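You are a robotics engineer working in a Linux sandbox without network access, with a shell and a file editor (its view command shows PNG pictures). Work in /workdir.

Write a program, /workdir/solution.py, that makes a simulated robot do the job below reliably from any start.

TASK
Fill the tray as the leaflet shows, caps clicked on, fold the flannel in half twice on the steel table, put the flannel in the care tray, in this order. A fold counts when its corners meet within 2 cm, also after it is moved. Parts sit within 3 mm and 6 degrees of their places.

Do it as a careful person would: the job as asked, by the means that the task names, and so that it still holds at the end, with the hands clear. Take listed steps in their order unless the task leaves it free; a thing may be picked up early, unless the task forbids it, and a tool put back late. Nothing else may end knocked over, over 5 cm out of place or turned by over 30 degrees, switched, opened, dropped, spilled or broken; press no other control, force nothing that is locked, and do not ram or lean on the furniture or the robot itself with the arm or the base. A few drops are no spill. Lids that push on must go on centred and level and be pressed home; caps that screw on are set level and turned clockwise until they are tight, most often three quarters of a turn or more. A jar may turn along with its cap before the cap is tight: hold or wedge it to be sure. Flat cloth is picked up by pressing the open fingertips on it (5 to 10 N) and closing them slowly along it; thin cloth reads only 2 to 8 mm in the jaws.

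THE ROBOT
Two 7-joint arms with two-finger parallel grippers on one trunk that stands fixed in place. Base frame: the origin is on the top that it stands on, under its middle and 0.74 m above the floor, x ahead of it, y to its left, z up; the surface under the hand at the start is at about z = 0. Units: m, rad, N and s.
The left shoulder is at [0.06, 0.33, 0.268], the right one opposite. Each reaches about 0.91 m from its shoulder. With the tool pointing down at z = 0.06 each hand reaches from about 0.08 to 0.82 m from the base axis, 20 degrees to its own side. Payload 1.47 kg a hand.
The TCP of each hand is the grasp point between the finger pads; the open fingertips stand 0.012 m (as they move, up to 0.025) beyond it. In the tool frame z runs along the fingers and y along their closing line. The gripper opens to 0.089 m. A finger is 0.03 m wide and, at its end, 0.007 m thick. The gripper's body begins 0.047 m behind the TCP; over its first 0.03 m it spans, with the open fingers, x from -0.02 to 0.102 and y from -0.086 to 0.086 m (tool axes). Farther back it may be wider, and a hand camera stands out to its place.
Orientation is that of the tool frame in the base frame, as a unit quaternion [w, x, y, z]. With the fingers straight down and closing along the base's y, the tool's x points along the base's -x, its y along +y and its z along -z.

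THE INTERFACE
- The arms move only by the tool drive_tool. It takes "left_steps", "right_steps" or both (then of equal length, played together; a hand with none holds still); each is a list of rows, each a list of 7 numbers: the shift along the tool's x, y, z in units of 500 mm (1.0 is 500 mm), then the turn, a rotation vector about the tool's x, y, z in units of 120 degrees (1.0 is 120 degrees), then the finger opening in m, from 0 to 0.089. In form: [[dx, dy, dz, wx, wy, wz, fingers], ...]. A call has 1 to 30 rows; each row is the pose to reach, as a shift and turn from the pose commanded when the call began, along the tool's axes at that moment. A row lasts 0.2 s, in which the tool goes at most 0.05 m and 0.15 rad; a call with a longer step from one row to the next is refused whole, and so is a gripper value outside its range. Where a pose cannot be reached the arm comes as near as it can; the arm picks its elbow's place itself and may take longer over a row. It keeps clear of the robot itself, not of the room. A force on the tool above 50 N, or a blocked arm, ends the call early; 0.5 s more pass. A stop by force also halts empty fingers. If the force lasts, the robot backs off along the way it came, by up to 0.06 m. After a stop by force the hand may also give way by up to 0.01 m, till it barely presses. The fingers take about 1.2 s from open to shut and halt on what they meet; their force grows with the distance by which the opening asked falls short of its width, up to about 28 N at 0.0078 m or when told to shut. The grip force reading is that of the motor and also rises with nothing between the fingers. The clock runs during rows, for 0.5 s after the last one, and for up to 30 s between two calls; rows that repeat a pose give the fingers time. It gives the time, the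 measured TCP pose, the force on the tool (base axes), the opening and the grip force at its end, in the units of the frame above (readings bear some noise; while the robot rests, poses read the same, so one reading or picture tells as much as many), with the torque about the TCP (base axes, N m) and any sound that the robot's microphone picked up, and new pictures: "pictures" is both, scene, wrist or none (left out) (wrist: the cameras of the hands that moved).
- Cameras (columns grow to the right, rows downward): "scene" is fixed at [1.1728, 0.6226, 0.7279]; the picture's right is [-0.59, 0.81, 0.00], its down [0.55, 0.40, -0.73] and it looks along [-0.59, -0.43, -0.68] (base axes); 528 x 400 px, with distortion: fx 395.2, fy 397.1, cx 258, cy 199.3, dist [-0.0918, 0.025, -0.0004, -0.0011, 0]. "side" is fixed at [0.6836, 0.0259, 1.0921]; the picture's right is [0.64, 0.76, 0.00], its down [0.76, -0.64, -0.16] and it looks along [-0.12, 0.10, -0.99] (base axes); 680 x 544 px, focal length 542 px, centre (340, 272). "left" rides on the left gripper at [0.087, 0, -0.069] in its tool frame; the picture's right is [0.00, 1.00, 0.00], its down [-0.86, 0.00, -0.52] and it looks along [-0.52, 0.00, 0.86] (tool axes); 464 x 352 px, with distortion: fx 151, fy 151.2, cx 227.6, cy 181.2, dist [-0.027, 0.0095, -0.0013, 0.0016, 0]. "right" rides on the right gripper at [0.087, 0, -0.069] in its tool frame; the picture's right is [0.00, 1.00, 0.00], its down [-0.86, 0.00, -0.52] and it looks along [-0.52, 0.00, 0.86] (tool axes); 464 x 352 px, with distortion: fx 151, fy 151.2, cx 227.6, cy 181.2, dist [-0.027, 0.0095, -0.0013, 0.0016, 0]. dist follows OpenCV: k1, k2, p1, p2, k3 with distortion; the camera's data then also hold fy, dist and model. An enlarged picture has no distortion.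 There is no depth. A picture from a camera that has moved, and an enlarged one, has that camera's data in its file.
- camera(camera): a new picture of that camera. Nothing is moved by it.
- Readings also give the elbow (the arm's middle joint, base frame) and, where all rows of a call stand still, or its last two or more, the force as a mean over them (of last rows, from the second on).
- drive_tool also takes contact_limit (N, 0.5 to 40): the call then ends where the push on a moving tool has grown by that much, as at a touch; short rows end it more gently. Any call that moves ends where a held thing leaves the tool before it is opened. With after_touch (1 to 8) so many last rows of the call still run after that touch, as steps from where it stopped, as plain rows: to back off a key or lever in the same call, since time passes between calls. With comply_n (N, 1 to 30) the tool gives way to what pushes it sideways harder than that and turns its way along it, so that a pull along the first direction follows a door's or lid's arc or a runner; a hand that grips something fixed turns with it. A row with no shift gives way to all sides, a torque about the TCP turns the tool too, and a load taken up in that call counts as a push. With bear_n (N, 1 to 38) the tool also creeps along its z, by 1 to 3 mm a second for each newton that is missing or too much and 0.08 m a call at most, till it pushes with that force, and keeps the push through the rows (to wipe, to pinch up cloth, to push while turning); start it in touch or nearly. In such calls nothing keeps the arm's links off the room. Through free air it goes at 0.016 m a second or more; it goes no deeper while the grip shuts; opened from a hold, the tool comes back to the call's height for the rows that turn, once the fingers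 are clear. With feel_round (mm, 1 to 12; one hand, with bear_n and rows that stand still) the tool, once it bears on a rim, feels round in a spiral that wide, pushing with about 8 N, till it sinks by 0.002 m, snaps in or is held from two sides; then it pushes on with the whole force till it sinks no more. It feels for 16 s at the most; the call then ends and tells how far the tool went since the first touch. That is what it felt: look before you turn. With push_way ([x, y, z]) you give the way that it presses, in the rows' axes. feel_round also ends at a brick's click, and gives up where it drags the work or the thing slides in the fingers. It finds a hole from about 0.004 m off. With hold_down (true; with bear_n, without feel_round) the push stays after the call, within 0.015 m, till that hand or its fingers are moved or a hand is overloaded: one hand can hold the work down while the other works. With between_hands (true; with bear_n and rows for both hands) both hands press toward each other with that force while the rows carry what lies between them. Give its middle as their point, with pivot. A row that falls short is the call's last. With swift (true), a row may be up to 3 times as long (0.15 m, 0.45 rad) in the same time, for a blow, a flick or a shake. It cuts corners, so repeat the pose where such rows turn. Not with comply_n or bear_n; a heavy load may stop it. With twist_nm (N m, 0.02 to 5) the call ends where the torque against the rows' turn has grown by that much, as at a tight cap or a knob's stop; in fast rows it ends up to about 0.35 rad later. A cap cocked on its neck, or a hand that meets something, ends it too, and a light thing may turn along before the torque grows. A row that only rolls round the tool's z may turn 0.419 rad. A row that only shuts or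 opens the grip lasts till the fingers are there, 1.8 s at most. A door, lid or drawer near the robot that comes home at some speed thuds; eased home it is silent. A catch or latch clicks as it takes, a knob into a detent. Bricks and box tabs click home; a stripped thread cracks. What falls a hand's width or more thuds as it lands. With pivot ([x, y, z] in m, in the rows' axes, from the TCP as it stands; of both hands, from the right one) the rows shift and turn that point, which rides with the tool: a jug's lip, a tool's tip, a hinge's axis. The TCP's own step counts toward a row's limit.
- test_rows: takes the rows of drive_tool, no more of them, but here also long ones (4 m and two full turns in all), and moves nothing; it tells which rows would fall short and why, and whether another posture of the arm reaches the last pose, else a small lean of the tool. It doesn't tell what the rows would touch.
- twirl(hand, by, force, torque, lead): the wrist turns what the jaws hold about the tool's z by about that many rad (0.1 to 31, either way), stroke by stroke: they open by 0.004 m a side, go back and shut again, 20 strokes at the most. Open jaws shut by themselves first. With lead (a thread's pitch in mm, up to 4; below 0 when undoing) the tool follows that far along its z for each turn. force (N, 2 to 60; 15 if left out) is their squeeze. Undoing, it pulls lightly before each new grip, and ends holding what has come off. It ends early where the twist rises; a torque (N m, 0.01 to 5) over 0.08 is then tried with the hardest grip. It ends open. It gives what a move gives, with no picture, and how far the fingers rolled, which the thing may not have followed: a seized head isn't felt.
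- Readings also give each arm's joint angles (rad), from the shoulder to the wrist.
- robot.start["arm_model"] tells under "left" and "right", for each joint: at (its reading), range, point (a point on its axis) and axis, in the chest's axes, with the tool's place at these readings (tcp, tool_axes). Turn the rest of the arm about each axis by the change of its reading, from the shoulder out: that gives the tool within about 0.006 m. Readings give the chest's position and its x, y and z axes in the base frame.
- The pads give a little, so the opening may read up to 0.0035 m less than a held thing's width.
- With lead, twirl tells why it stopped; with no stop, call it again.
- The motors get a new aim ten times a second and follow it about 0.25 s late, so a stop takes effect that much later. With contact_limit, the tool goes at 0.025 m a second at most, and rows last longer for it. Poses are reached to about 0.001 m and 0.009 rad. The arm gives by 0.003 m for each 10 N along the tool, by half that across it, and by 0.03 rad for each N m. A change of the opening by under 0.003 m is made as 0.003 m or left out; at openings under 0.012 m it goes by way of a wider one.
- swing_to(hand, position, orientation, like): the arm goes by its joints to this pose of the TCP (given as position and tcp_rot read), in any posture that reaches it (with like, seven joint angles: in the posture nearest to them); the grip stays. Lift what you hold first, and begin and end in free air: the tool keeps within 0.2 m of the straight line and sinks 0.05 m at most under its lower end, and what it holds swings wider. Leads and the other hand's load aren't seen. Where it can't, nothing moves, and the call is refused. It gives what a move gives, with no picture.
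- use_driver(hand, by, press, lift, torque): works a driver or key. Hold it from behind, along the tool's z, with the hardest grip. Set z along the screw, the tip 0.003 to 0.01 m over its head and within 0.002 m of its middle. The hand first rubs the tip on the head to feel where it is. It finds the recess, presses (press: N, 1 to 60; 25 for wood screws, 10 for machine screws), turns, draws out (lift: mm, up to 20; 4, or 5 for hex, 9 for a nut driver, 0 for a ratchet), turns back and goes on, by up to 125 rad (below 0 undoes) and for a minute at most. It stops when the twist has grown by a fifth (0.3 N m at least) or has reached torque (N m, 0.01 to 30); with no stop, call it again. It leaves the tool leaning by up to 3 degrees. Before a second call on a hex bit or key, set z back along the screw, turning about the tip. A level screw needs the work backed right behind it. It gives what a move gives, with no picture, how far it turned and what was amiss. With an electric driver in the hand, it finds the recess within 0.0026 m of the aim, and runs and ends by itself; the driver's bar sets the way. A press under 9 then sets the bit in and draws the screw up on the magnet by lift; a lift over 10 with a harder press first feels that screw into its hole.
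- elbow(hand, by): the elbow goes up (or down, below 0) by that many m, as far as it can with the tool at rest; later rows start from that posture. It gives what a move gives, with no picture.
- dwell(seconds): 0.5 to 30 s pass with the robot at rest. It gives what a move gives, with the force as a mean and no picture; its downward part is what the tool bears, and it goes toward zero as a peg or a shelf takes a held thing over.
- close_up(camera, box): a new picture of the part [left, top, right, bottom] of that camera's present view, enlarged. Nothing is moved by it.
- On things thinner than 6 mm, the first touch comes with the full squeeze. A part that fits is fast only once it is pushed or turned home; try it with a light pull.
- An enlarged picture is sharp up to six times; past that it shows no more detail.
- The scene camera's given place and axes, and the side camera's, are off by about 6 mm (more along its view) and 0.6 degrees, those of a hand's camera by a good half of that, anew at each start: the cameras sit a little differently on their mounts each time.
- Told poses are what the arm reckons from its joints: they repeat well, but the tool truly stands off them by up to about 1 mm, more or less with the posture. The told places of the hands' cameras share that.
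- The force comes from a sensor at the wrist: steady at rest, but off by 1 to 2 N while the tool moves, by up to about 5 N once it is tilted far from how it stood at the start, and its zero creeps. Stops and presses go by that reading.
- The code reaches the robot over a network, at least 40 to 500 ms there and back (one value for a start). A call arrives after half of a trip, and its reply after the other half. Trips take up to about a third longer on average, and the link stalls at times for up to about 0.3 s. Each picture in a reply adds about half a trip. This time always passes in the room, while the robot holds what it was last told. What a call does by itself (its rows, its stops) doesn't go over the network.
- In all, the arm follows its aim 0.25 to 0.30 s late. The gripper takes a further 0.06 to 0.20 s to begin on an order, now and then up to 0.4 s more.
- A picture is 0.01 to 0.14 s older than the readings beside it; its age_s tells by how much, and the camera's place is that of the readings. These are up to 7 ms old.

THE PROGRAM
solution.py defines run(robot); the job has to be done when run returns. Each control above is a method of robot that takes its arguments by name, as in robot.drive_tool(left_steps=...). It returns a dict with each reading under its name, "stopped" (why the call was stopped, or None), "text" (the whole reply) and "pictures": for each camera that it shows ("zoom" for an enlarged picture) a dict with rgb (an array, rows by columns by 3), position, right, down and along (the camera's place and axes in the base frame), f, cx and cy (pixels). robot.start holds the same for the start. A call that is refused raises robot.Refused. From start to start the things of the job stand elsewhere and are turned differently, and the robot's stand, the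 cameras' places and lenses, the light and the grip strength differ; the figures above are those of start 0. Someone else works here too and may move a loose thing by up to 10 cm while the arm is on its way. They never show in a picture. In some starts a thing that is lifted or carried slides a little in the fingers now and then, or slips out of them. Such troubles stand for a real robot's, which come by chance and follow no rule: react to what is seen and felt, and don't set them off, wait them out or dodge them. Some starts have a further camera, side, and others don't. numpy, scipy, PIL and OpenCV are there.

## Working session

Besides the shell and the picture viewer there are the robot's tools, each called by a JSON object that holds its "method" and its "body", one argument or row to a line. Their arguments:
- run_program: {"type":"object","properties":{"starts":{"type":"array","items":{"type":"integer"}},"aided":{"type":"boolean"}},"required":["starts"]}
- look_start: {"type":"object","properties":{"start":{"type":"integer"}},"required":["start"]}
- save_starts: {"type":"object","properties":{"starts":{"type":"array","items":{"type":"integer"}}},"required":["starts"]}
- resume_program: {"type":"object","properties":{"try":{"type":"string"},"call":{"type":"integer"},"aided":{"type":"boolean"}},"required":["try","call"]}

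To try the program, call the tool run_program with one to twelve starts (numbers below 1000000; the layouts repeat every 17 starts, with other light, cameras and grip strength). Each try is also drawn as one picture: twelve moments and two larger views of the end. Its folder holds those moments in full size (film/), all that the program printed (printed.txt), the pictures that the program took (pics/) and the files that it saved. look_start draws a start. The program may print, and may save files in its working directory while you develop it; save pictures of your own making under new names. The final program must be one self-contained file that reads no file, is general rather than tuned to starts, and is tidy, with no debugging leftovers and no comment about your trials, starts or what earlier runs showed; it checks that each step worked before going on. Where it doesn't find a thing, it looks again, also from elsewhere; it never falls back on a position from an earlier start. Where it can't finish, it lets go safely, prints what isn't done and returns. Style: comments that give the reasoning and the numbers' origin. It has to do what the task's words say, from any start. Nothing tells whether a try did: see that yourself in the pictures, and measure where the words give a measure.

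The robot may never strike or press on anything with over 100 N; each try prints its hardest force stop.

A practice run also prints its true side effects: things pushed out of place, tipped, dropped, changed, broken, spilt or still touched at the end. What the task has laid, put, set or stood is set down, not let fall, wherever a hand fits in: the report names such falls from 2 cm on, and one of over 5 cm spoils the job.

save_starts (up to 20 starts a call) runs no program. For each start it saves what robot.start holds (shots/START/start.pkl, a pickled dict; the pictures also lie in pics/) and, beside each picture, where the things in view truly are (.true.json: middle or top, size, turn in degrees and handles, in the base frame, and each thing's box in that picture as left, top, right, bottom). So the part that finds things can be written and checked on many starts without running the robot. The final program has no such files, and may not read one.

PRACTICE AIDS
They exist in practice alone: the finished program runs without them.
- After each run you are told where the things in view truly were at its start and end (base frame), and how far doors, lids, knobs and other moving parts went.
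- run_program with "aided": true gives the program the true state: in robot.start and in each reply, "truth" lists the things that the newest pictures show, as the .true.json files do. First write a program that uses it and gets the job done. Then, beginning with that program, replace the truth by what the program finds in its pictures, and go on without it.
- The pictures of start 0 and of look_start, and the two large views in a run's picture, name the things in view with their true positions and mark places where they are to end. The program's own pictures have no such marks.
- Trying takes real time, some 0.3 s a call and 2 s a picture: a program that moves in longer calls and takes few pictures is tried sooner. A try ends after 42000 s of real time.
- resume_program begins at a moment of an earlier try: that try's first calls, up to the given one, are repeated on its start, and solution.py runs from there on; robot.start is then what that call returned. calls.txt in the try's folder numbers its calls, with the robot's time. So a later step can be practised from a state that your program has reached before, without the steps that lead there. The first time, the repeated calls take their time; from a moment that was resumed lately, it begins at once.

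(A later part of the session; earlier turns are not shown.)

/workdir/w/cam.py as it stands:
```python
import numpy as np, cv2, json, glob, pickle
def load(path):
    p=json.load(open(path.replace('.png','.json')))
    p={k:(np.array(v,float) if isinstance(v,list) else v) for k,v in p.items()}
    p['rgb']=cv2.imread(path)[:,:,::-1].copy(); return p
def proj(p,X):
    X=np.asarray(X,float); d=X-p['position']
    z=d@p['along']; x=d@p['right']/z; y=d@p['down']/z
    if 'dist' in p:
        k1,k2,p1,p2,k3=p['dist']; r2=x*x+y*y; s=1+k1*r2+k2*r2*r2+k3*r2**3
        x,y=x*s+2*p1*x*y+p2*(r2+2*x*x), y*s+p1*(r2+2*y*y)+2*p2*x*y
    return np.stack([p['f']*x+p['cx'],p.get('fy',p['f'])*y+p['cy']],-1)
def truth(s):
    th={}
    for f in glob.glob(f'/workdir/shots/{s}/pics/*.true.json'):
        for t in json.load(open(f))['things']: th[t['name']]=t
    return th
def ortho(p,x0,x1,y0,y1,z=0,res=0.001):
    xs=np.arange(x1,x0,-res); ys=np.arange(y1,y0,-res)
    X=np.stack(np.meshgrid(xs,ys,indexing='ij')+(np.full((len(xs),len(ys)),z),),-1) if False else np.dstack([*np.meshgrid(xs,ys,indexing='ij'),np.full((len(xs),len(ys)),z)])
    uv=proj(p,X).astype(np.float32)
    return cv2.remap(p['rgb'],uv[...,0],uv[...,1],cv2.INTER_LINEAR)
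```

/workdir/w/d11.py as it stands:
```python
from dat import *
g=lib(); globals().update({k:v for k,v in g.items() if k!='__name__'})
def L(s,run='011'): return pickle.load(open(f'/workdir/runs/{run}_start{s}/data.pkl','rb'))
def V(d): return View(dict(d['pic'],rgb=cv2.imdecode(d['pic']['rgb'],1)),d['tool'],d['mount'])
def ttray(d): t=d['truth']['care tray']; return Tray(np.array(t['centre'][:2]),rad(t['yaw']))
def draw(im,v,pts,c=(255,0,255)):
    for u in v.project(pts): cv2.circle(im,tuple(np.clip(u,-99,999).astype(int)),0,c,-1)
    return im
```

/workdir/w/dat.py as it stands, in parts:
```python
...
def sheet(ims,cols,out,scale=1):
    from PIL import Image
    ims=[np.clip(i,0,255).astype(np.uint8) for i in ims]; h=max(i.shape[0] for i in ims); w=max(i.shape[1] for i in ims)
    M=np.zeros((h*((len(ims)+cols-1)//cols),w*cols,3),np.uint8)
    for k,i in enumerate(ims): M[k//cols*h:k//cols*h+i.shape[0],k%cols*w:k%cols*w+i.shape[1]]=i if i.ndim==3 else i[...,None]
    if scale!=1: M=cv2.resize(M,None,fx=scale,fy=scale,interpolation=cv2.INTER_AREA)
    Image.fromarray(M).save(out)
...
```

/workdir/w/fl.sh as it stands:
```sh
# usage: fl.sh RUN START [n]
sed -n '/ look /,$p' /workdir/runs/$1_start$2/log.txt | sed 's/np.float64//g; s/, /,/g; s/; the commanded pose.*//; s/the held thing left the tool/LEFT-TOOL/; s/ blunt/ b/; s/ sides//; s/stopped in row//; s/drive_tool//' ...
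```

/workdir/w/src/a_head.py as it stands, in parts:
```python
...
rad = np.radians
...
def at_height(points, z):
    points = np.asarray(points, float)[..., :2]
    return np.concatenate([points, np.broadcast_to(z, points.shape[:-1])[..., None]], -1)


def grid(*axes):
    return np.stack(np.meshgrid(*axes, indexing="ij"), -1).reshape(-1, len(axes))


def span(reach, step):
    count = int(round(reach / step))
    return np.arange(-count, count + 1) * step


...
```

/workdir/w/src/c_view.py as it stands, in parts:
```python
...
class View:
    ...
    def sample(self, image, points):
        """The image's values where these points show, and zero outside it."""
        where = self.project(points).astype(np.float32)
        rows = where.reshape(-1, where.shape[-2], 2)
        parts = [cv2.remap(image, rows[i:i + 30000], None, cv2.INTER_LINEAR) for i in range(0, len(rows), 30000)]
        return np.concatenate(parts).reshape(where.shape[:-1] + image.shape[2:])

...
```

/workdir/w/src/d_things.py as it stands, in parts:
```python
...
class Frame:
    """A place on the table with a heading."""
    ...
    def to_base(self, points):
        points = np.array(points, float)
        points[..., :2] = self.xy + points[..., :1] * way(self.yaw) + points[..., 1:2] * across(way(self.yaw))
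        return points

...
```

```bash
cd /workdir; cat w/fake.py; cat w/plan.py; cat w/vs.py; nproc; free -g
```

```text
"offline tray world: kinematics, crude contact, painter renderer"
import sys,pickle,os,time; sys.path.insert(0,'/workdir/w'); import numpy as np, cv2
from scipy.spatial.transform import Rotation as Rot
from cam import truth,proj
from dat import lib,NAME
G=lib(); globals().update({k:G[k] for k in 'Part Tray Leaflet Scene UP SIZES SQUARE TRAY_HALF BAY_HALF BAY_Y DECK_Z SEAT_Z FLOOR_Z at_height circle replace hand_points tip_length unit way'.split()})
RGB=dict(red=(170,35,30),orange=(230,110,30),yellow=(220,185,40),blue=(35,75,180),white=(225,222,215))
CLOTH=[]
class Fake:
    class Refused(Exception): pass
    def __init__(s,k,seed=0,pdrop=0):
        s.start=pickle.load(open(f'/workdir/shots/{k}/start.pkl','rb')); T=__import__('plan').full(k); s.now=dict(s.start); s.rng=np.random.default_rng(seed); s.pdrop=pdrop; s.n=0
        s.w=Scene(); s.w.tray=Tray(np.array(T['care tray']['centre'][:2]),np.radians(T['care tray']['yaw'])); L=T['leaflet']; y=np.radians(L['yaw'])
        s.w.leaflet=Leaflet(np.array(L['centre'][:2])-.0965*way(y+np.pi/2),y); s.edge=np.array(T['steel table']['top'][:2])@way(np.radians(135))-.375
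        s.parts={}
        for (c,kd),n in NAME.items():
            p=np.array(T[n]['centre'][:2]) if n in T else np.array([.8,.1]); s.parts[f'{c} {kd}']=Part(c,kd,at_height(p,0))
        s.heap=np.array(T['flannel']['own_corners'])[[0,1,2,3]]; s.held=None; s.snapped=set(); s.mount=s.rng.normal(0,.003,3); s.moved=False; s.drops=0; s.warned=0
    def fk(s,h,q):
        m=s.start['arm_model'][h]; R=np.eye(3); t=np.array([0,0,.268]); P=[];A=[]
        for p,a,d in zip(np.array(m['point']),np.array(m['axis']),np.asarray(q)-m['at']):
            P.append(R@p+t); A.append(R@a); Q=cv2.Rodrigues(a/np.linalg.norm(a)*d)[0]; t=t+R@(p-Q@p); R=R@Q
        return R@m['tcp']+t, R@np.array(m['tool_axes']).T, np.array(P), np.array(A)
    def R(s,h): return Rot.from_quat(np.roll(s.now[h+'_tcp_rot'],-1)).as_matrix()
    def floor(s,p):
        seat=s.w.seat(p); off=np.linalg.norm((p.base-seat.base)[:2])
        if p.upright and off<.0013: return seat.base[2]
        if p.upright and off<.012: return DECK_Z if p.kind=='bottle' else SEAT_Z+SIZES[p.colour][1]
        return s.w.ground(p.middle[:2])
    def low(s,p): return min(p.base[2],p.top[2])-p.radius*np.sqrt(max(0,1-p.axis[2]**2))*(not p.upright)
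    def settle(s,n,axis=None):
        p=s.parts[n]; a=p.axis if axis is None else axis; a=UP*np.sign(a[2]) if abs(a[2])>.9 else unit(a*[1,1,0]); f=s.floor(p)
        if axis is None and s.low(p)-f>.02: print('   FALL',n,round(s.low(p)-f,3))
        xy=s.w.seat(p).base[:2] if f==s.w.seat(p).base[2] else p.middle[:2]
        s.parts[n]=replace(p,axis=a,base=at_height(xy,f+(p.height/2 if a[2] else p.radius))-p.height/2*a); s.held=None
    def place(s,p,R):
        if s.held: n,b,a=s.held; s.parts[n]=replace(s.parts[n],base=p+R@b,axis=R@a)
    def touch(s,p,R,w):
        if s.held and s.low(s.parts[s.held[0]])<s.floor(s.parts[s.held[0]]): return 'held'
        H=p+hand_points(w)@R.T
        if H[:,2].min()<-.0005: return 'table'
        if s.w.tray.distance(H).min()<-.002: return 'tray'
        for n,q in s.parts.items():
            if (not s.held or n!=s.held[0]) and np.linalg.norm(q.middle-p)<.2 and q.distance(H).min()<-.0015 and (q.holds(H).any() or q.kind=='cap'): return n
    def drive_tool(s,**kw):
        stop=None; heard=''
        for h in('left','right'):
            rows=kw.get(h+'_steps')
            if not rows: continue
            assert len(rows)<=30; p0=np.array(s.now[h+'_position']); R0=s.R(h); q=np.array(s.now[h+'_joint angles']); pp,Rp=p0,R0; w=s.now[h+'_width']; n=len(rows)
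            for r in rows:
                r=np.array(r); p=p0+R0@r[:3]*.5; R=R0@Rot.from_rotvec(r[3:6]*np.radians(120)).as_matrix(); assert np.linalg.norm(p-pp)<.0501 and Rot.from_matrix(R@Rp.T).magnitude()<.151 and 0<=r[6]<=.089,(r,p-pp)
                if h=='left':
                    if s.held and r[6]>w+.002: s.settle(s.held[0])
                    if not s.held and r[6]<w:
                        for nm,t in s.parts.items():
                            c=(np.linspace(t.base,t.top,15)-p)@R; k=(abs(c[:,0])<.017)&(abs(c[:,1])<w/2)&(c[:,2]<.025+(t.radius if not t.upright else 0))&(c[:,2]>-.01)
                            if k.any() and r[6]<2*t.radius<w: s.held=(nm,(t.base-p)@R*[1,0,1]+s.rng.normal(0,.0007,3)*[1,0,1],unit(t.axis@R*[1,0,1]))
                    w=2*s.parts[s.held[0]].radius-.001 if s.held else r[6]
                    if not s.held and kw.get('contact_limit')==8:
                        for nm,t in s.parts.items():
                            if np.linalg.norm((t.middle-pp-.025*R[:,2])[:2])<.012 and t.distance(pp+.025*R[:,2])<.005: s.parts[nm]=t.moved((p-pp)*[1,1,0])
                    if 'feel_round' in kw and s.held:
                        t=s.parts[s.held[0]]; d=(s.w.seat(t).base-t.base)*[1,1,0]
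                        if np.linalg.norm(d)<.005: p=p0=p+d
                    for f in np.linspace(0,1,int(np.linalg.norm(p-pp)/.0005)+2)[1:] if 'contact_limit' in kw else [1]:
                        x=pp+f*(p-pp); s.place(x,R); t=s.touch(x,R,w)
                        if t and 'contact_limit' in kw and (p-pp)[2]<-1e-5:
                            stop='touch'; p=x
                            if 'cap' in t and kw['contact_limit']>25 and t not in s.snapped: heard='snap'; s.snapped.add(t)
                            elif t!='held' and 'cap' not in t: print('   touched',t)
                            break
                        elif t and (p-pp)[2]<=1e-5 and kw.get('contact_limit')!=8 and np.linalg.norm(p-pp)>1e-4: print('   BUMP',t,round(s.now['t']))
                    if s.held and p[2]>.085 and s.rng.random()<s.pdrop and s.drops<3:
                        nm=s.held[0]; t=s.parts[nm]; s.drops+=1
                        for _ in range(99):
                            xy=t.middle[:2]+s.rng.normal(0,.03+_*.002,2); ring=circle(at_height(xy,.02),t.height/2+.003 if t.kind=='bottle' else t.radius+.004)[0]
                            if s.w.tray.distance(ring).min()>0 and xy@way(np.radians(135))>s.edge+.04 and s.w.leaflet.distance(ring).min()>.02 and min(o.distance(ring).min() for m,o in s.parts.items() if m!=nm)>0: break
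                        s.parts[nm]=replace(t,base=at_height(xy,.1)); a=at_height(way(s.rng.uniform(0,7)),0) if t.kind=='bottle' or s.rng.random()<.4 else UP*s.rng.choice([-1,1])
                        s.settle(nm,a); heard='thud'; w=r[6]; print('   DROP',nm,s.parts[nm].middle.round(3),a.round(1))
                else: w=r[6]
                if r[6]==0 and CLOTH: w=.012
                pp,Rp=p,R
                for _ in range(2):
                    x,Rc,P,A=s.fk(h,q); J=np.vstack([np.cross(A,x-P).T,A.T]); q=q+J.T@np.linalg.solve(J@J.T+1e-4*np.eye(6),np.r_[p-x,Rot.from_matrix(R@Rc.T).as_rotvec()])
                if (np.abs(q[[0,1,2,4,6]])>[3.05,2.03,3.05,3.05,3.05]).any() or q[3]<.1 or q[5]<.1 or P[3][2]<.14: 
                    if s.now['t']>s.warned: print('   LIMIT',h,q.round(1),round(s.now['t'])); s.warned=s.now['t']+5
                if stop: break
            s.now.update({h+'_position':p.tolist(),h+'_tcp_rot':np.roll(Rot.from_matrix(R).as_quat(),1).tolist(),h+'_width':w,h+'_joint angles':q.tolist()})
        s.now['t']+=.2*n+.7; s.now['stopped']=stop; return dict(s.now,heard=heard,text='')
    def swing_to(s,hand,position,orientation,like): s.now[hand+'_joint angles']=like; s.now['t']+=2; s.now['stopped']=None; return dict(s.now)
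    def pic(s,h):
        R=s.R(h); c=dict(s.start['pictures'][h]); c.update(position=s.now[h+'_position']+R@np.array([.087,0,-.069]),right=R[:,1],down=R@np.array([-.8557,0,-.5174]),along=R@np.array([-.5174,0,.8557])); return c
    def render(s,c):
        t=dict(c,position=c['position']+s.R('left')@s.mount); eye=t['position']; im=np.zeros((704,928,3),np.uint8); im[:]=(130,115,90); tr=s.w.tray
        def poly(P,col,hull=False):
            P=np.array(P)
            if not hull: P=np.concatenate([np.linspace(a,b,40) for a,b in zip(P,np.roll(P,-1,0))])
            z=(P-eye)@t['along']; P=P+np.maximum(.25*np.linalg.norm(P-eye,axis=1)-z,0)[:,None]*t['along']; uv=(np.clip(proj(t,P)*2+.5,-2e4,2e4)*16).astype(np.int32)
            cv2.fillPoly(im,[cv2.convexHull(uv) if hull else uv],tuple(map(float,col)),cv2.LINE_8,4)
        poly(G['Frame'](s.edge*way(np.radians(135)),np.radians(45)).to_base([[-.3,0,0],[1.1,0,0],[1.1,.75,0],[-.3,.75,0]]),(110,112,115))
        poly(s.w.leaflet.face(SQUARE[:,0]*.21,(SQUARE[:,1]>0)*.297),(215,200,175))
        box=lambda h,y,z:tr.to_base(at_height(SQUARE*h+[0,y],z)); poly(np.r_[box(TRAY_HALF,0,0),box(TRAY_HALF,0,DECK_Z)],(30,45,28),True); poly(box(TRAY_HALF,0,DECK_Z),(75,100,65)); poly(box(BAY_HALF,BAY_Y,DECK_Z),(45,65,40))
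        for cl,z in SIZES.items(): poly(circle(tr.socket(cl),z[0]+.0041)[0],RGB[cl],True); poly(circle(tr.socket(cl),z[0]+.0008)[0],(20,28,18),True)
        segs=[]; poly(s.heap,(45,135,130),True)
        for p in s.parts.values():
            rims=p.rims.copy(); rims[0,0]=p.radius
            if p.upright and p.kind=='bottle' and np.linalg.norm((p.base-s.w.seat(p).base)[:2])<.003: rims[:,1]=np.maximum(rims[:,1],DECK_Z-p.base[2])
            L=[]
            for i,((r0,z0),(r1,z1)) in enumerate(zip(rims,rims[1:])):
                white=p.kind=='bottle' and (z0>=SIZES[p.colour][3]-.0004 or (i==1 and p.colour!='white')); col=np.array(RGB['white' if white else p.colour])*(.72 if abs(r0-r1)<.0005 else 1)
                L.append((np.r_[circle(p.base+z0*p.axis,r0,p.axis)[0],circle(p.base+z1*p.axis,r1,p.axis)[0]],col,(z0+z1)/2))
            e=(eye-p.base)@p.axis; L.sort(key=lambda l:-abs(l[2]-e))
            if e>p.height: L.append((circle(p.top,rims[-1,0],p.axis)[0],RGB[p.colour] if p.kind=='cap' else (190,190,185),0))
            if e<0: L.append((circle(p.base,p.radius,p.axis)[0],RGB[p.colour],0)); L+=[(circle(p.base,p.rims[0,0],p.axis)[0],np.array(RGB[p.colour])*.65,0)]*(p.kind=='cap')
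            segs.append((np.linalg.norm(p.middle-eye),L))
        for _,L in sorted(segs,key=lambda x:-x[0]):
            for P,col,_ in L: poly(P,col,True)
        im=cv2.GaussianBlur(cv2.resize(im,(464,352),interpolation=cv2.INTER_AREA).astype(np.float32),(0,0),.7)+s.rng.normal(0,2,(352,464,3)); s.n+=1; s.now['t']+=.3
        c['rgb']=np.clip(im,0,255).astype(np.uint8); s.last=c['rgb']; return c
    def camera(s,camera): return dict(text='',pictures={camera:s.render(s.pic(camera))})
    def close_up(s,camera,box):
        c=s.pic(camera); k=464/(box[2]-box[0]); c.pop('dist'); c.pop('fy'); c.update(f=c['f']*k,cx=(c['cx']-box[0])*k,cy=(c['cy']-box[1])*k); return dict(text='',pictures={'zoom':s.render(c)})
def trace(r):
    F=G['Filler']; ch=F.check_hold
    def check(s,*a):
        h0=s.carried(); v=ch(s,*a); h=s.carried(); t=r.parts[str(h)]; r.ims.append(r.last)
        print(round(r.now['t']),h,'before',(h0.base-t.base)*1e3,'after',(h.base-t.base)*1e3,np.degrees(h.axis-t.axis),'tray',(s.scene.tray.socket(h.colour)-r.w.tray.socket(h.colour))[:2]*1e3); return v
    r.ims=[]; S=G['Scout']; rec=S.recognise; sd=F.set_down
    def recog(s,part,views,reach,*a,**k):
        o=rec(s,part,views,reach,*a,**k); part=part[0]; t=r.parts[str(part)]
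        if r.drops and (o is None or len(views)>1): print('  rec',len(views),part,'true',t.axis.round(1),'guess',part.axis.round(1),(part.middle-t.middle)*1e3,'->',o and (o.axis.round(1),(o.middle-t.middle)*1e3)); r.ims.append(r.last)
        return o
    def setd(s): sd(s); print('  set down, pitch',np.degrees(s.arms.pose('left')[4]).round())
    ch_=F.choose
    def choose(s,part,*a,**k):
        st=ch_(s,part,*a,**k)
        if st.room<-.003:
            H=st.position+hand_points(st.opening)@G['tool_axes'](st.yaw,st.pitch).T; print('  room',np.degrees([st.yaw,st.pitch]),st.room,'z',H[:,2].min(),'tray',s.scene.tray.distance(H).min(),'leaf',s.scene.leaflet.distance(H).min(),{str(o):o.distance(H).min().round(3) for o in s.scene.others(part) if o.distance(H).min()<.01})
        return st
    so=S.sort_out
    def sort(s,v):
        so(s,v)
        for n,t in r.parts.items():
            if n not in map(str,s.scene.placed) and (n not in s.scene.loose or np.linalg.norm(s.scene.loose[n].middle-t.middle)>.02): print('  sort: missed',n,t.middle.round(2),n in s.scene.loose,[round(float(q),2) for q,o in s.options if str(o)==n and np.linalg.norm(o.middle-t.middle)<.02 and q>0][:5],sorted([round(float(q),2) for q,o in s.options if str(o)==n])[-3:]); r.ims+=[x.rgb for x in v[:9:3]]
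    S.sort_out=sort; F.choose=choose; S.recognise=recog; F.set_down=setd
def cloth(r,skip):
    F=G['Folder']; fs=F.fold_and_stow
    def after(name,lo,hi):
        f=getattr(F,name)
        def g(s,sh):
            o=f(s,sh); print(name,o,round(r.now['t']),s.scene.table.to_own(s.site().xy).round(2),np.round(r.now['left_joint angles'],1),np.round(r.now['right_joint angles'],1))
            r.heap=s.site().to_base(at_height(np.where(SQUARE>0,hi,lo),.008)) if lo else r.w.tray.to_base(at_height(SQUARE*.075+[0,.03],.014))
            return o
        setattr(F,name,g)
    after('spread',[-.15,-.17],[.15,.13]); after('first_fold',[-.15,-.175],[.15,-.025]); after('second_fold',[-.17,-.175],[-.02,-.025]); after('stow',None,None)
    def run(s): CLOTH.append(1); fs(s)
    F.fold_and_stow=run; ps=F.plan_stow; gp=F.gap; gaps=[]
    def gap(s,p): gaps.append(gp(s,p)); return gaps[-1]
    F.gap=gap; hv=F.hover
    def hover(s,*a): print('   gaps',np.round(np.array(gaps[-4:])*1e3),[round(np.degrees(p.yaw-s.scene.table.yaw)) for p in a[0].values()]); gaps.clear(); hv(s,*a)
    F.hover=hover
    def plan(s,*a): o=ps(s,*a); o and len(gaps)>3 and r.now['left_position'][2]<.14 and print('   stow yaws',np.degrees(np.array([o[0].yaw,o[2].yaw])-s.scene.table.yaw).round()); return o
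    F.plan_stow=plan
    def fill(s):
        s.scene.placed=list(G['PARTS']); s.scene.loose={}; r.parts={n:r.w.seat(p) for n,p in r.parts.items()}
    if skip: G['Filler'].fill=fill
if __name__=='__main__':
    r=Fake(int(sys.argv[1]),int(sys.argv[2]),float(sys.argv[3])); t=time.time(); len(sys.argv)>4 and trace(r); cloth(r,float(sys.argv[3])<0); G['run'](r); len(sys.argv)>4 and __import__('dat').sheet(r.ims[:12],4,'/workdir/w/m1.png',.8); cv2.imwrite('/workdir/w/m2.png',r.last[...,::-1])
    print('END',sys.argv[1:],'robot s',round(r.now['t']),'pics',r.n,'real',round(time.time()-t),'off',[n for n,p in r.parts.items() if np.linalg.norm(p.base-r.w.seat(p).base)>.002],'snapped',len(r.snapped))
import numpy as np, cv2, pickle,glob
from cam import truth
def full(k):
    T=truth(k)
    if 'care tray' not in T:
        for f in glob.glob('/workdir/runs/01*_start*/data.pkl'):
            if int(f.split('start')[1].split('/')[0])%17==k:
                T={**pickle.load(open(f,'rb'))[3]['truth'],**T}; break
    return T
if __name__=='__main__':
  ims=[]
  for k in range(17):
    T=full(k); y=np.radians(T['steel table']['yaw']); U=np.array([np.cos(y),np.sin(y)]); V=np.array([-U[1],U[0]]); o=V*(np.array(T['steel table']['top'][:2])@V-.375)
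    own=lambda p:np.array([(np.array(p[:2])-o)@U,(np.array(p[:2])-o)@V])
    im=np.full((400,600,3),255,np.uint8); P=lambda q:(int((q[0]+.3)*440),int(380-q[1]*440))
    for g in np.arange(0,1.01,.1): cv2.line(im,P([g,0]),P([g,.7]),(225,225,225),1)
    for g in np.arange(.1,.71,.1): cv2.line(im,P([0,g]),P([1,g]),(225,225,225),1)
    cv2.line(im,P([-.3,0]),P([1.1,0]),(0,0,0),1)
    if 'care tray' not in T: continue
    t=T['care tray']; a=np.radians(t['yaw'])-y; R=np.array([[np.cos(a),-np.sin(a)],[np.sin(a),np.cos(a)]]); c=own(t['centre'])
    S=np.array([[-1,-1],[1,-1],[1,1],[-1,1]])
    cv2.polylines(im,[np.array([P(c+R@(s*[.125,.1375])) for s in S])],1,(0,140,0),2); cv2.line(im,P(c+R@[-.1,-.109]),P(c+R@[.1,-.109]),(0,0,255),8)
    L=T['leaflet']; b=np.radians(L['yaw'])-y; R2=np.array([[np.cos(b),-np.sin(b)],[np.sin(b),np.cos(b)]]); cv2.polylines(im,[np.array([P(own(L['centre'])+R2@(s*[.21,.0965])) for s in S])],1,(200,0,200),1)
    for p in([.06,.33],[.06,-.33],[0,0]): cv2.circle(im,P(own(p)),int(.06*440),(0,0,0),2)
    cv2.polylines(im,[np.array([P(own(q)) for q in T['flannel']['own_corners']])],1,(0,180,180),2)
    for n,t2 in T.items():
        if 'centre' in t2 and n not in('care tray','leaflet','flannel'): cv2.circle(im,P(own(t2['centre'])),6,(255,100,0),1)
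    cv2.putText(im,str(k),(5,30),0,1,(0,0,0),2); ims.append(im)
    print(k,'tray',c.round(3),round(np.degrees(a)),'mast',own([0,0]).round(3)[1])
  from dat import sheet
  sheet(ims,4,'/tmp/a.png',.65)
import sys,glob,cv2,numpy as np; sys.path.insert(0,'/workdir/w'); from dat import sheet
run,starts,tags=sys.argv[1],sys.argv[2].split(','),sys.argv[3].split(','); ims=[]
for s in starts:
    for t in tags:
        f=sorted(glob.glob(f'/workdir/runs/{run}_start{s}/v_*{t}.png')); im=cv2.imread(f[0])[...,::-1].copy() if f else np.zeros((400,528,3),np.uint8)
        cv2.putText(im,s+' '+t,(5,22),0,.8,(255,255,0),2); ims.append(im)
sheet(ims,int(sys.argv[5]) if len(sys.argv)>5 else len(tags),'/tmp/a.png',float(sys.argv[4]) if len(sys.argv)>4 else .6)
2
               total        used        free      shared  buff/cache   available
Mem:               3           0           3           0           0           3
Swap:              0           0           0
```

```bash
cd /workdir; for s in 369 386 403 437 454 471 342 359 376 355 372 389; do echo "== $s $(grep VAR runs/016_start$s/log.txt | sed 's/.*VAR//' | tr -d "' ")"; grep -h " RES\| look [12]\|MOVE \|STOW\|stowed" runs/016_start$s/log.txt | sed 's/np.float64//g; s/, /,/g' | sed -E 's/ look ([12]) \w+ sides (\[[^]]*\]).*blunt (\[[^]]*\]).*(STRIP|STACK).*/ look\1 \2 \3/; s/ base.*//; s/^\[[0-9]+ [0-9]+\] *//; s/RES \[.([a-z_]+).\]/\1/' | grep -v "RES roll" | head -5 | tr '\n' '|'; echo; done
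```

```text
== 369 0{thick2:0,lay2:(0.029,0),along:0.045,lay3:(0.03,0.0)}
first_fold STRIP [[9,10,10],[9,-2,15]]|look1 [300,153,304,148] [2,8,3,5]|second_fold STRIP [[81,16,-25],[10,-2,6]]|look2 [152,148,148,151] [2,4,4,3]|look2 [152,148,148,150] [2,4,3,2]|
== 386 1{thick2:0.005,lay2:(0.029,0),along:0.07,lay3:(0.03,0.0)}
first_fold STRIP [[4,11,7],[8,4,12]]|look1 [297,152,305,150] [1,4,2,4]|second_fold STACK [[8,6,5],[11,8,10],[-8,1,23]] max 20|look2 [156,151,147,152] [3,9,4,2]|look2 [156,151,147,152] [3,9,5,2]|
== 403 2{thick2:0,lay2:(0.016,-0.012),along:0.045,lay3:(0.03,0.0)}
first_fold STRIP [[8,13,10],[12,2,11]]|look1 [300,154,305,149] [2,7,1,4]|second_fold STACK [[11,4,5],[8,4,13],[-4,-6,21]] max 17|look2 [152,152,151,149] [3,9,5,4]|look2 [153,152,150,149] [3,9,5,3]|
== 437 3{thick2:0.005,lay2:(0.016,-0.012),along:0.07,lay3:(0.03,0.0)}
first_fold STRIP [[6,13,11],[12,4,12]]|look1 [302,153,304,150] [2,6,1,5]|second_fold STACK [[11,3,4],[6,8,12],[-9,-4,21]] max 21|look2 [156,152,149,154] [5,10,4,3]|look2 [155,152,150,154] [6,10,5,3]|
== 454 4{thick2:0,lay2:(0.029,0),along:0.07,lay3:(0.03,0.0)}
first_fold STRIP [[4,14,4],[11,1,15]]|look1 [298,153,306,149] [1,5,2,6]|second_fold STACK [[10,1,5],[12,1,13],[-6,-6,22]] max 19|look2 [150,152,150,149] [2,8,5,3]|look2 [150,152,150,149] [2,8,4,3]|
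== 471 5{thick2:0.005,lay2:(0.029,0),along:0.045,lay3:(0.03,0.0)}
first_fold STRIP [[6,7,18],[9,-3,17]]|look1 [299,153,305,148] [2,3,3,6]|second_fold STACK [[8,-1,5],[6,5,10],[-9,-1,25]] max 17|look2 [154,148,146,151] [4,4,4,4]|look2 [154,148,147,150] [3,4,4,5]|
== 342 6{thick2:0,lay2:(0.016,-0.012),along:0.07,lay3:(0.03,0.0)}
first_fold STRIP [[9,12,9],[11,-1,15]]|look1 [300,152,303,150] [1,5,2,5]|second_fold STACK [[10,1,5],[2,8,14],[-24,-3,19]] max 34|look2 [160,152,151,154] [6,11,6,3]|look2 [160,152,151,154] [7,10,6,4]|
== 359 7{thick2:0.005,lay2:(0.016,-0.012),along:0.045,lay3:(0.03,0.0)}
first_fold STRIP [[7,16,8],[11,1,14]]|look1 [297,153,306,150] [1,5,2,7]|second_fold STACK [[10,3,6],[6,4,12],[-10,-10,19]] max 24|look2 [151,150,151,149] [4,7,4,3]|look2 [151,150,151,149] [4,8,4,3]|
== 376 8{thick2:0,lay2:(0.029,0),along:0.045,lay3:(0.03,0.0)}
first_fold STRIP [[9,12,12],[8,2,14]]|look1 [297,154,304,150] [1,8,3,5]|second_fold STACK [[8,4,5],[11,-4,10],[-6,-11,18]] max 20|look2 [155,148,148,153] [5,9,5,8]|look2 [155,148,148,153] [5,9,5,8]|
== 355 9{thick2:0.005,lay2:(0.029,0),along:0.07,lay3:(0.03,0.0)}
first_fold STRIP [[3,13,8],[11,-1,14]]|look1 [297,153,307,149] [1,4,2,5]|second_fold STACK [[11,0,6],[13,4,11],[-1,-3,21]] max 16|look2 [153,152,146,151] [2,9,5,2]|look2 [153,152,147,151] [2,9,6,2]|
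== 372 10{thick2:0,lay2:(0.016,-0.012),along:0.045,lay3:(0.03,0.0)}
first_fold STRIP [[4,11,4],[8,-4,16]]|look1 [299,153,305,148] [1,6,2,6]|second_fold STACK [[8,-2,6],[23,-1,10],[-54,-19,40]] max 80|look2 [160,152,144,146] [3,7,3,5]|look2 [160,151,145,146] [4,7,3,5]|
== 389 11{thick2:0.005,lay2:(0.016,-0.012),along:0.07,lay3:(0.03,0.0)}
first_fold STRIP [[3,11,10],[7,3,16]]|look1 [301,152,304,150] [1,4,2,4]|second_fold STACK [[7,4,5],[2,12,12],[-15,4,21]] max 22|look2 [155,151,148,159] [6,8,4,4]|look2 [155,151,148,159] [6,8,4,4]|
```

```bash
cd /workdir
cut -c1-260 w/x2.py | head -50; for s in 376 355 342; do grep -n "SHORT\|trouble\|CRASH\|MOVE \|STOW\|Error" runs/016_start$s/log.txt | cut -c1-330; done
```

```text
Folder.site=lambda s:Frame(s.scene.table.to_base([.19,SITE_Y]),s.scene.table.yaw)
@dataclass
class Scoop:
    spot: np.ndarray
    inward: np.ndarray
    yaw: float
    opening: float
    thick: float=0.
    most: float=rad(22)
    pin: float=1.
    def at(s,w,z):
        sign=np.sign(across(way(s.yaw))@s.inward); roll=sign*min(np.arcsin(min(s.thick/(w+.007),1)),s.most); A=tool_axes(s.yaw,0,roll)
        return np.r_[at_height(s.spot-(1-s.pin)*s.inward*(s.opening-w)/2,z)-tip_length(w)*A[:,2]+sign*w/2*A[:,1],s.yaw,0,roll,w]
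    def end(s): return s.spot-(1-s.pin)*s.inward*s.opening/2
def xtake(f,ps,paths,force):
    a=f.arms
    for h,p in ps.items(): f.pilot.travel(h,p.at(p.opening,.12),HOVER_Z,[p.at(p.opening,.01),*paths[h]])
    a.move({h:[p.at(p.opening,.05)] for h,p in ps.items()})
    a.move({h:[p.at(p.opening,p.thick+.006)] for h,p in ps.items()},step=.005,contact_limit=5)
    a.move({h:[np.full(7,KEEP)]*5 for h,p in ps.items()},bear_n=force)
    off={h:(a.pose(h)-p.at(p.opening,0))*[0,0,1,0,0,0,0] for h,p in ps.items()}; log('  tipz',mm([o[2] for o in off.values()]),[a.now[h+'_torque'] for h in ps])
    a.move({h:[p.at(w,0)+off[h] for w in np.r_[np.arange(p.opening,0,-.004)[1:],0,0]] for h,p in ps.items()},bear_n=force)
    log('  took',[(a.width(h),mm((a.pose(h)-p.at(0,0))[2]),a.now[h+'_force'][2]) for h,p in ps.items()])
def pat(f,pts,h,tag,folds):
    a=f.arms; a.fingers(list(pts),0)
    for k,(c,inw) in pts.items(): a.move({k:[level(c+.04*inw,.1,KEEP)]})
    a.move({k:[level(c+.04*inw,tipz(h+.008,0),KEEP),level(c+.014*inw,tipz(h+.002,0),KEEP)] for k,(c,inw) in pts.items()},.015)
    a.move({k:[level(c+.014*inw,tipz(.002,0),KEEP)] for k,(c,inw) in pts.items()},.003,contact_limit=8)
    a.move({k:[np.full(7,KEEP)]*5 for k in pts})
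    a.move({k:[[KEEP,KEEP,.1,*[KEEP]*4]] for k in pts},.025); rel(f,tag+'_patted',folds,np.mean([c for c,_ in pts.values()],0),.2 if folds==1 else .15)
def xfold(f,ps,goals,apex,h,wh,force,tag,folds):
    arc=((.15,.03),(.42,apex),(.58,apex),(.88,h+.025),(1,h))
    paths={k:[level(p.spot+s*(goals[k]-p.spot),tipz(z,0),p.yaw) for s,z in arc] for k,p in ps.items()}
    xtake(f,ps,paths,force)
    f.arms.move(paths,.025); log('  widths',[f.arms.width(k) for k in paths])
    if folds==2: shot(f,tag+'_over',[*list(goals.values())[0],0],.13)
    release(f,{k:(goals[k],p.inward) for k,p in ps.items()},wh,tag,folds,wide=.075,wipe=.03)
def sil(c):
    c=c[:,:2]; return c+.005*(unit(c-np.roll(c,1,0))+unit(c-np.roll(c,-1,0)))*.7
def xfold1(f,back,inset,w):
    if back: ST['order']=np.roll(ST['order'],2)
    corners=sil(K()); ps,goals,pts={},{},{}; g=w-.004
    for hand,order in zip(HANDS[::-1 if back else 1],([1,2,0,3],[0,3,1,2])):
        start,end,os_,oe=corners[order]; ahead,inward=unit(end-start),unit(os_-start); xy=start+inset*inward+g*ahead
        ps[hand]=Scoop(xy,ahead,nearest_turn(heading(inward),azimuth(hand,xy)),w); goals[hand]=end+inset*unit(oe-end)-(g-.001)*ahead
        pts[hand]=(end,unit(inward-ahead))
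    xfold(f,ps,goals,.85*(.15-g)+.005,.016,.017,7,'f1',1); pat(f,pts,.012,'f1',1); f.xy=corners.mean(0)+.075*ahead
def xfold2(f,back,w,thick):
    k=K()[:,:2]; a,b=(k[0]+k[3])/2,(k[1]+k[2])/2; ahead=unit(b-a); v=across(ahead); hand='left' if back else 'right'; f.pilot.travel('right' if back else 'left',ASIDE['right' if back else 'left'],HOVER_Z); g=w-.005
    start,end=a-.004*ahead-.065*v,b+.004*ahead-.065*v
39:[99 204] MOVE 0.045 (0.015, -0.012)
41:[105 216]    SHORT ['take'] ["left hand out of reach, approached as far as the arm can: row 9 (row 9: the arm would meet the robot's body; short by 0.001 m and 0.017 rad)"]
42:[105 216] PRINT trouble the arm does not get there
40:[101 218] MOVE 0.07 (0.03, 0)
42:[107 231]    SHORT ['take'] ["left hand out of reach, approached as far as the arm can: row 8 (row 8: the arm would meet the robot's body; short by 0.0 m and 0.0 rad)"]
43:[107 231] PRINT trouble the arm does not get there
39:[99 188] MOVE 0.07 (0.03, 0)
40:[99 188] PRINT CRASH },{'left':path[:3]}); p,path,_=f.plan_stow(f.corner(c[0],out,aside),out)
42:TypeError: cannot unpack non-iterable NoneType object
54:TypeError: cannot unpack non-iterable NoneType object
```

```bash
cd /workdir; sed -n '50,90p' w/x2.py | cut -c1-300; for s in 376 355 342 359 372 389; do grep -h "STACK" runs/016_start$s/log.txt | head -1 | sed 's/.*base//'; grep -h "stock table" runs/016_start$s/log.txt | cut -c1-120; done; python3 w/vs.py 016 376,355 setback .8
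```

```text
    start,end=a-.004*ahead-.065*v,b+.004*ahead-.065*v
    p=Scoop(start+g*ahead,ahead,nearest_turn(heading(-across(ahead)),azimuth(hand,start),np.pi),w,thick)
    xfold(f,{hand:p},{hand:end-(g+.002)*ahead},.8*(.15-g)+.012,.027,.031,9,'f2',2); f.xy=end-.075*ahead
    pat(f,{hand:(b+.004*(ahead+v),-unit(ahead+v))},.024,'f2',2)
def xmove(f,name,edge,along,w,e,force,thick,pin):
    a=f.arms; sh=f.look(2); c=np.roll(sh.corners(f.scene.table.yaw),2*ST['back'],0); tag='t_'+name; log('MOVE',name,mm(sh.sides(f.scene.table.yaw)))
    i,j={'long':(2,3),'end':(2,1),'spine':(3,0),'hem':(1,0)}[edge]; d=unit(c[j]-c[i]); inw=across(d)*np.sign(across(d)@(c.mean(0)-c[i]))
    g=w+e; xy=c[i]+along*d+g*inw; l=.15-g
    for flip in(0,np.pi):
        yaw=nearest_turn(heading(d)+flip,azimuth('left',xy)); p=Scoop(xy,inw,yaw,w,thick,pin=pin); o=p.end()
        path=[level(o+b*inw,tipz(z,0),yaw) for b,z in((.025,.05),(l*.7,l+.05),(l+.05,l+.05),(l+.03,l*.9),(.05,.045),(0,.028))]
        if f.is_clear({'left':[p.at(w,.03),*path]}): break
    else: log('no room'); return
    xtake(f,{'left':p},{'left':path},force); shot(f,tag+'_taken',[*c.mean(0),0],.13)
    a.move({'left':path[:3]},.025); log('  width',a.width('left')); shot(f,tag+'_hang',a.position('left')-[0,0,.07],.14)
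    a.move({'left':path[3:]},.02)
    release(f,{'left':(o,-inw)},.031,tag,2,wide=.06,wipe=.02)
MOVES=dict(S0=('spine',.06,.055,-.004,10,0,1),S1=('spine',.06,.055,-.004,10,.011,1),L0=('long',.035,.06,-.015,12,0,0),L1=('long',.04,.05,-.005,10,.011,1),E1=('end',.04,.055,-.005,10,.011,1),H1=('hem',.05,.055,-.004,10,.011,1))
PLAN=['S1 L1 E1 S0 L0','L1 S1 H1 E1 S0','E1 S0 L1 L0 S1','S0 L0 S1 H1 L1','L0 E1 S1 L1 S0','S1 H1 L1 S0 E1','L1 E1 S0 S1 L0','E1 S1 L0 L1 H1','S0 L1 E1 S1 H1','H1 S1 L1 E1 S0','S1 S1 S1 L1 L1','L1 L1 L1 S1 S1']
def _run(robot):
    i=xkey(robot); f=xsetup(robot); ST['back']=back=int(i%4>0); f1=(back,[.021,.04][(i+i//4)%2],.05); f2=(back,[.06,.05][i//6],[0,.006,.008][i%3]); log('VAR',i,f1,f2)
    try:
        xflat(f); xfold1(f,*f1); xfold2(f,*f2)
        for m in PLAN[i].split():
            k=K()[:,:2]
            if cdist(k,k).max()>.05 or f.arms.now['t']>290: break
            xmove(f,m,*MOVES[m])
    except Trouble as t: print('trouble',t)
 [-35, 58, 3]
[28 56] stock table Frame(xy=array([ 0.303, -0.303]), yaw=np.float64(0.7853981633974483)) tray [0, 2] mount [ 1.659 -3.0
 [-18, 68, 3]
[28 60] stock table Frame(xy=array([ 0.304, -0.304]), yaw=np.float64(0.7853981633974483)) tray [-1, 1] mount [-2.071  4.
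 [-42, 50, 3]
[28 53] stock table Frame(xy=array([ 0.303, -0.303]), yaw=np.float64(0.7853981633974483)) tray [-2, 0] mount [ 1.307  0.
 [-27, 52, 3]
[28 55] stock table Frame(xy=array([ 0.302, -0.297]), yaw=np.float64(0.7941248096574199)) tray [0, 1] mount [ 3.934 -0.6
 [32, 33, 3]
[28 61] stock table Frame(xy=array([ 0.303, -0.303]), yaw=np.float64(0.7853981633974483)) tray [-1, 1] mount [ 1.843  0.
 [-15, 60, 3]
[28 60] stock table Frame(xy=array([ 0.307, -0.301]), yaw=np.float64(0.7941248096574199)) tray [0, 1] mount [ 3.124 -0.1
```

View /tmp/a.png

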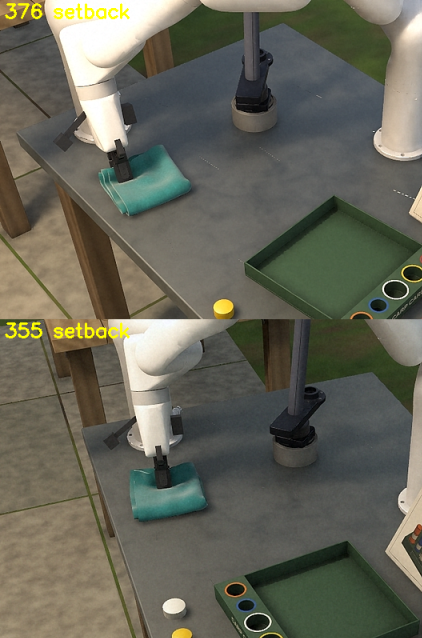

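```bash
cd /workdir; for s in 352 369 386 403 420 437 454 471 488 505 522 539; do echo "== $s"; grep -h "RES\|REL" runs/015_start$s/log.txt | sed 's/np.float64//g; s/, /,/g; s/^\[[0-9]* [0-9]*\] *//' | grep "f2_patted\|t_" | cut -c1-90; done 2>/dev/null | head -70
```

```text
== 352
RES f2_patted [[-2,5,9],[-6,-11,13],[-33,-3,18]] base [350,321,3]  max 33 0.29 0.04
RES t_S1_open [[11,-1,8],[17,-20,12],[-5,-9,20]] base [325,335,3]  max 26 0.27 0.035
RES t_S1_wiped [[11,-1,8],[17,-20,12],[-5,-9,20]] base [325,335,3]  max 26 0.27 0.035
RES t_E1_open [[21,-6,1],[16,-25,12],[-8,-14,19]] base [328,342,3]  max 31 0.3 0.04
RES t_E1_wiped [[21,-6,1],[16,-25,12],[-8,-14,19]] base [328,342,3]  max 31 0.3 0.04
RES t_S0_open [[11,-5,5],[7,-24,13],[-28,-9,18]] base [348,344,3]  max 38 0.28 0.041
RES t_S0_wiped [[11,-5,5],[7,-24,13],[-28,-9,18]] base [348,344,3]  max 38 0.29 0.041
RES t_L0_open [[8,-3,5],[13,-33,13],[-26,-25,21]] base [338,386,3]  max 41 0.29 0.031
RES t_L0_wiped [[8,-3,5],[13,-33,13],[-26,-25,21]] base [338,386,3]  max 41 0.29 0.031
== 369
RES f2_patted [[3,-3,7],[-13,-4,14],[-27,0,21]] base [18,19,3]  max 30 0.28 0.033
RES t_L1_open [[4,-8,10],[-8,-23,15],[-23,-22,21]] base [24,-1,3]  max 32 0.28 0.033
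RES t_L1_wiped [[4,-8,10],[-8,-23,15],[-23,-22,21]] base [24,-1,3]  max 32 0.28 0.033
RES t_S1_open [[8,7,7],[-13,-6,14],[-30,-2,20]] base [16,11,3]  max 40 0.28 0.036
RES t_S1_wiped [[8,7,7],[-13,-6,14],[-30,-2,20]] base [16,11,3]  max 40 0.28 0.036
RES t_E1_open [[15,-2,30],[-6,-13,21],[-24,-8,21]] base [21,3,4]  max 39 0.29 0.039
RES t_E1_wiped [[22,-1,0],[-3,-13,15],[-24,-8,22]] base [21,3,3]  max 47 0.3 0.038
== 386
RES f2_patted [[1,-8,9],[0,-21,13],[-13,-4,17]] base [25,11,3]  max 21 0.27 0.043
RES t_E1_open [[4,-6,9],[-1,-16,14],[-16,4,18]] base [25,14,3]  max 24 0.26 0.042
RES t_E1_wiped [[4,-6,9],[-1,-16,14],[-16,4,18]] base [25,14,3]  max 24 0.26 0.042
RES t_S0_open [[69,-1,2],[77,-19,6],[54,11,14]] base [94,9,3]  max 79 0.24 0.043
RES t_S0_wiped [[69,-1,2],[77,-19,6],[54,11,14]] base [94,9,3]  max 79 0.24 0.044
== 403
RES f2_patted [[4,-3,9],[1,-21,13],[-16,-13,21]] base [27,3,3]  max 23 0.28 0.033
RES t_S0_open [[16,-2,4],[11,-19,13],[-10,-10,20]] base [36,-5,3]  max 27 0.28 0.034
RES t_S0_wiped [[16,-2,4],[11,-19,13],[-10,-10,20]] base [36,-5,3]  max 27 0.28 0.033
RES t_L0_open [[13,12,10],[10,16,38],[-25,19,106]] base [36,-16,-51]  max 39 0.26 0.055
RES t_L0_wiped [[13,12,9],[9,18,38],[-16,29,40]] base [36,-13,-52]  max 34 0.26 0.031
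== 420
== 437
RES f2_patted [[4,-2,6],[-6,-6,13],[-23,1,21]] base [28,6,3]  max 26 0.28 0.035
RES t_L1_open [[3,-6,9],[-5,-15,15],[-24,-8,23]] base [30,-4,2]  max 27 0.27 0.034
RES t_L1_wiped [[3,-6,9],[-5,-15,15],[-24,-8,23]] base [30,-4,2]  max 27 0.27 0.034
== 454
RES f2_patted [[4,-4,6],[-1,-10,12],[-21,-1,19]] base [27,21,3]  max 26 0.28 0.034
RES t_L1_open [[1,-7,5],[-4,-13,12],[-28,-9,19]] base [28,10,4]  max 29 0.27 0.033
RES t_L1_wiped [[1,-7,5],[-4,-13,12],[-28,-9,19]] base [28,10,4]  max 29 0.27 0.033
RES t_E1_open [[-2,-5,8],[-9,-15,16],[-34,-10,22]] base [26,9,3]  max 35 0.27 0.034
RES t_E1_wiped [[-2,-5,8],[-9,-15,16],[-34,-10,22]] base [26,9,3]  max 35 0.27 0.034
RES t_S0_open [[6,13,4],[-3,-3,14],[-30,6,19]] base [29,16,4]  max 36 0.27 0.038
RES t_S0_wiped [[6,13,4],[-3,-3,14],[-30,6,19]] base [29,16,4]  max 36 0.27 0.038
RES t_L0_open [[40,3,62],[30,-11,54],[6,-13,56]] base [83,-29,-22]  max 40 0.29 0.04
RES t_L0_wiped [[24,13,3],[29,-5,38],[3,-11,47]] base [84,-29,-23]  max 32 0.29 0.04
== 471
RES f2_patted [[1,0,7],[5,-12,13],[-11,-6,19]] base [30,8,3]  max 17 0.26 0.036
RES t_E1_open [[1,-5,7],[-1,-18,14],[-22,-8,18]] base [23,4,3]  max 23 0.27 0.043
RES t_E1_wiped [[1,-5,7],[-1,-18,14],[-22,-8,18]] base [23,4,3]  max 23 0.27 0.043
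RES t_S1_open [[16,-3,2],[15,-19,11],[-1,-4,16]] base [38,7,3]  max 24 0.27 0.042
RES t_S1_wiped [[16,-3,2],[15,-19,11],[-1,-4,16]] base [38,7,3]  max 24 0.27 0.042
RES t_L0_open [[16,1,5],[16,-13,24],[-5,-6,30]] base [45,-27,-11]  max 22 0.28 0.041
RES t_L0_wiped [[16,1,5],[16,-13,24],[-5,-6,30]] base [45,-27,-11]  max 22 0.28 0.041
== 488
== 505
RES f2_patted [[-1,-6,6],[-8,-12,11],[-21,-7,23]] base [7,12,5]  max 22 0.27 0.042
RES t_S1_open [[6,-12,6],[3,-20,11],[-10,-10,23]] base [17,6,5]  max 20 0.27 0.042
RES t_S1_wiped [[6,-12,6],[3,-20,11],[-10,-10,23]] base [17,6,5]  max 20 0.27 0.042
RES t_L1_open [[18,-22,8],[13,-31,14],[-7,-21,32]] base [28,-3,3]  max 34 0.28 0.035
RES t_L1_wiped [[18,-22,8],[13,-31,14],[-7,-21,32]] base [28,-3,3]  max 34 0.28 0.035
RES t_E1_open [[16,-29,-3],[12,-42,9],[-8,-29,22]] base [25,-8,8]  max 43 0.29 0.033
RES t_E1_wiped [[16,-29,-3],[12,-42,9],[-8,-29,22]] base [25,-8,8]  max 43 0.29 0.033
== 522
RES f2_patted [[4,-2,5],[-6,-11,10],[-18,0,14]] base [17,-1,6]  max 22 0.27 0.038
RES t_L1_open [[0,-4,10],[-4,-24,14],[-23,-14,20]] base [16,-14,1]  max 27 0.28 0.032
RES t_L1_wiped [[0,-4,10],[-4,-24,14],[-23,-14,20]] base [16,-14,1]  max 27 0.28 0.032
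RES t_L1_open [[-2,-5,13],[0,-34,17],[-20,-23,21]] base [18,-20,-2]  max 34 0.29 0.03
RES t_L1_wiped [[-2,-5,13],[0,-34,17],[-20,-23,21]] base [18,-20,-2]  max 34 0.29 0.03
== 539
RES f2_patted [[4,-4,7],[-12,-9,14],[-30,-5,21]] base [16,12,3]  max 34 0.29 0.035
```

```bash
cd /workdir/w; cat dat.py | cut -c1-200; python3 - <<E
from d11 import *
ims=[]
for s in (369,386,403,437,454,471,342,359,355,372,389,376):
    D=L(s,'016'); ds=[d for d in D if d['tag'].endswith('look')]
    for d in ds:
        k=np.array(d['truth']['flannel']['own_corners'])
        if np.ptp(k[:,:2],axis=0).max()<.1:
            v=V(d); c=k[np.argmin(k[:,2])]; mid=np.array(d['truth']['flannel']['centre'][:2])
            f=Frame(mid,rad(45)); st=span(.11,.0005); P=f.to_base(at_height(grid(st,st).reshape(len(st),-1,2),.02))
            im=v.sample(v.rgb,P); im=np.clip(im*200/np.percentile(im[...,1],99),0,255).astype(np.uint8); cv2.putText(im,str(s),(5,20),0,.7,(255,255,0),2); ims.append(im); break
sheet(ims,4,'/tmp/a.png',.8)
E
```

```text
import pickle,cv2,numpy as np,sys,glob
sys.path.insert(0,'/workdir/w')
def lib(*extra):
    src=''.join(open(f).read() for f in sorted(glob.glob('/workdir/w/src/*.py')) if not extra or f.split('/')[-1][0] in extra[0]); g={'__name__':'__main__'}; exec(compile(src,'lib','exec'),g); return 
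def load(s,run='010'):
    D=pickle.load(open(f'/workdir/runs/{run}_start{s}/data.pkl','rb'))
    for d in D: d['pic']['rgb']=cv2.imdecode(d['pic']['rgb'],1)
    return D
def mount(s,run='010'):
    l=[l for l in open(f'/workdir/runs/{run}_start{s}/log.txt') if l.startswith('mount')][0]; return np.array(l.split('[')[1].split(']')[0].split(),float)
def sheet(ims,cols,out,scale=1):
    from PIL import Image
    ims=[np.clip(i,0,255).astype(np.uint8) for i in ims]; h=max(i.shape[0] for i in ims); w=max(i.shape[1] for i in ims)
    M=np.zeros((h*((len(ims)+cols-1)//cols),w*cols,3),np.uint8)
    for k,i in enumerate(ims): M[k//cols*h:k//cols*h+i.shape[0],k%cols*w:k%cols*w+i.shape[1]]=i if i.ndim==3 else i[...,None]
    if scale!=1: M=cv2.resize(M,None,fx=scale,fy=scale,interpolation=cv2.INTER_AREA)
    Image.fromarray(M).save(out)
STARTS=[102,103,104,105,106,107,109,111,113,114,115,117]
COL={'antiseptic spray bottle':'orange','mouth drops bottle':'blue','wound gel jar':'white','wound powder shaker':'yellow','swab tube':'red'}
NAME={(c,'bottle'):n for n,c in COL.items()}; NAME.update({(c,'cap'):c+' cap' for c in COL.values()}); KEY={n:k for k,n in NAME.items()}
np.set_printoptions(precision=2,suppress=True,linewidth=200)
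```

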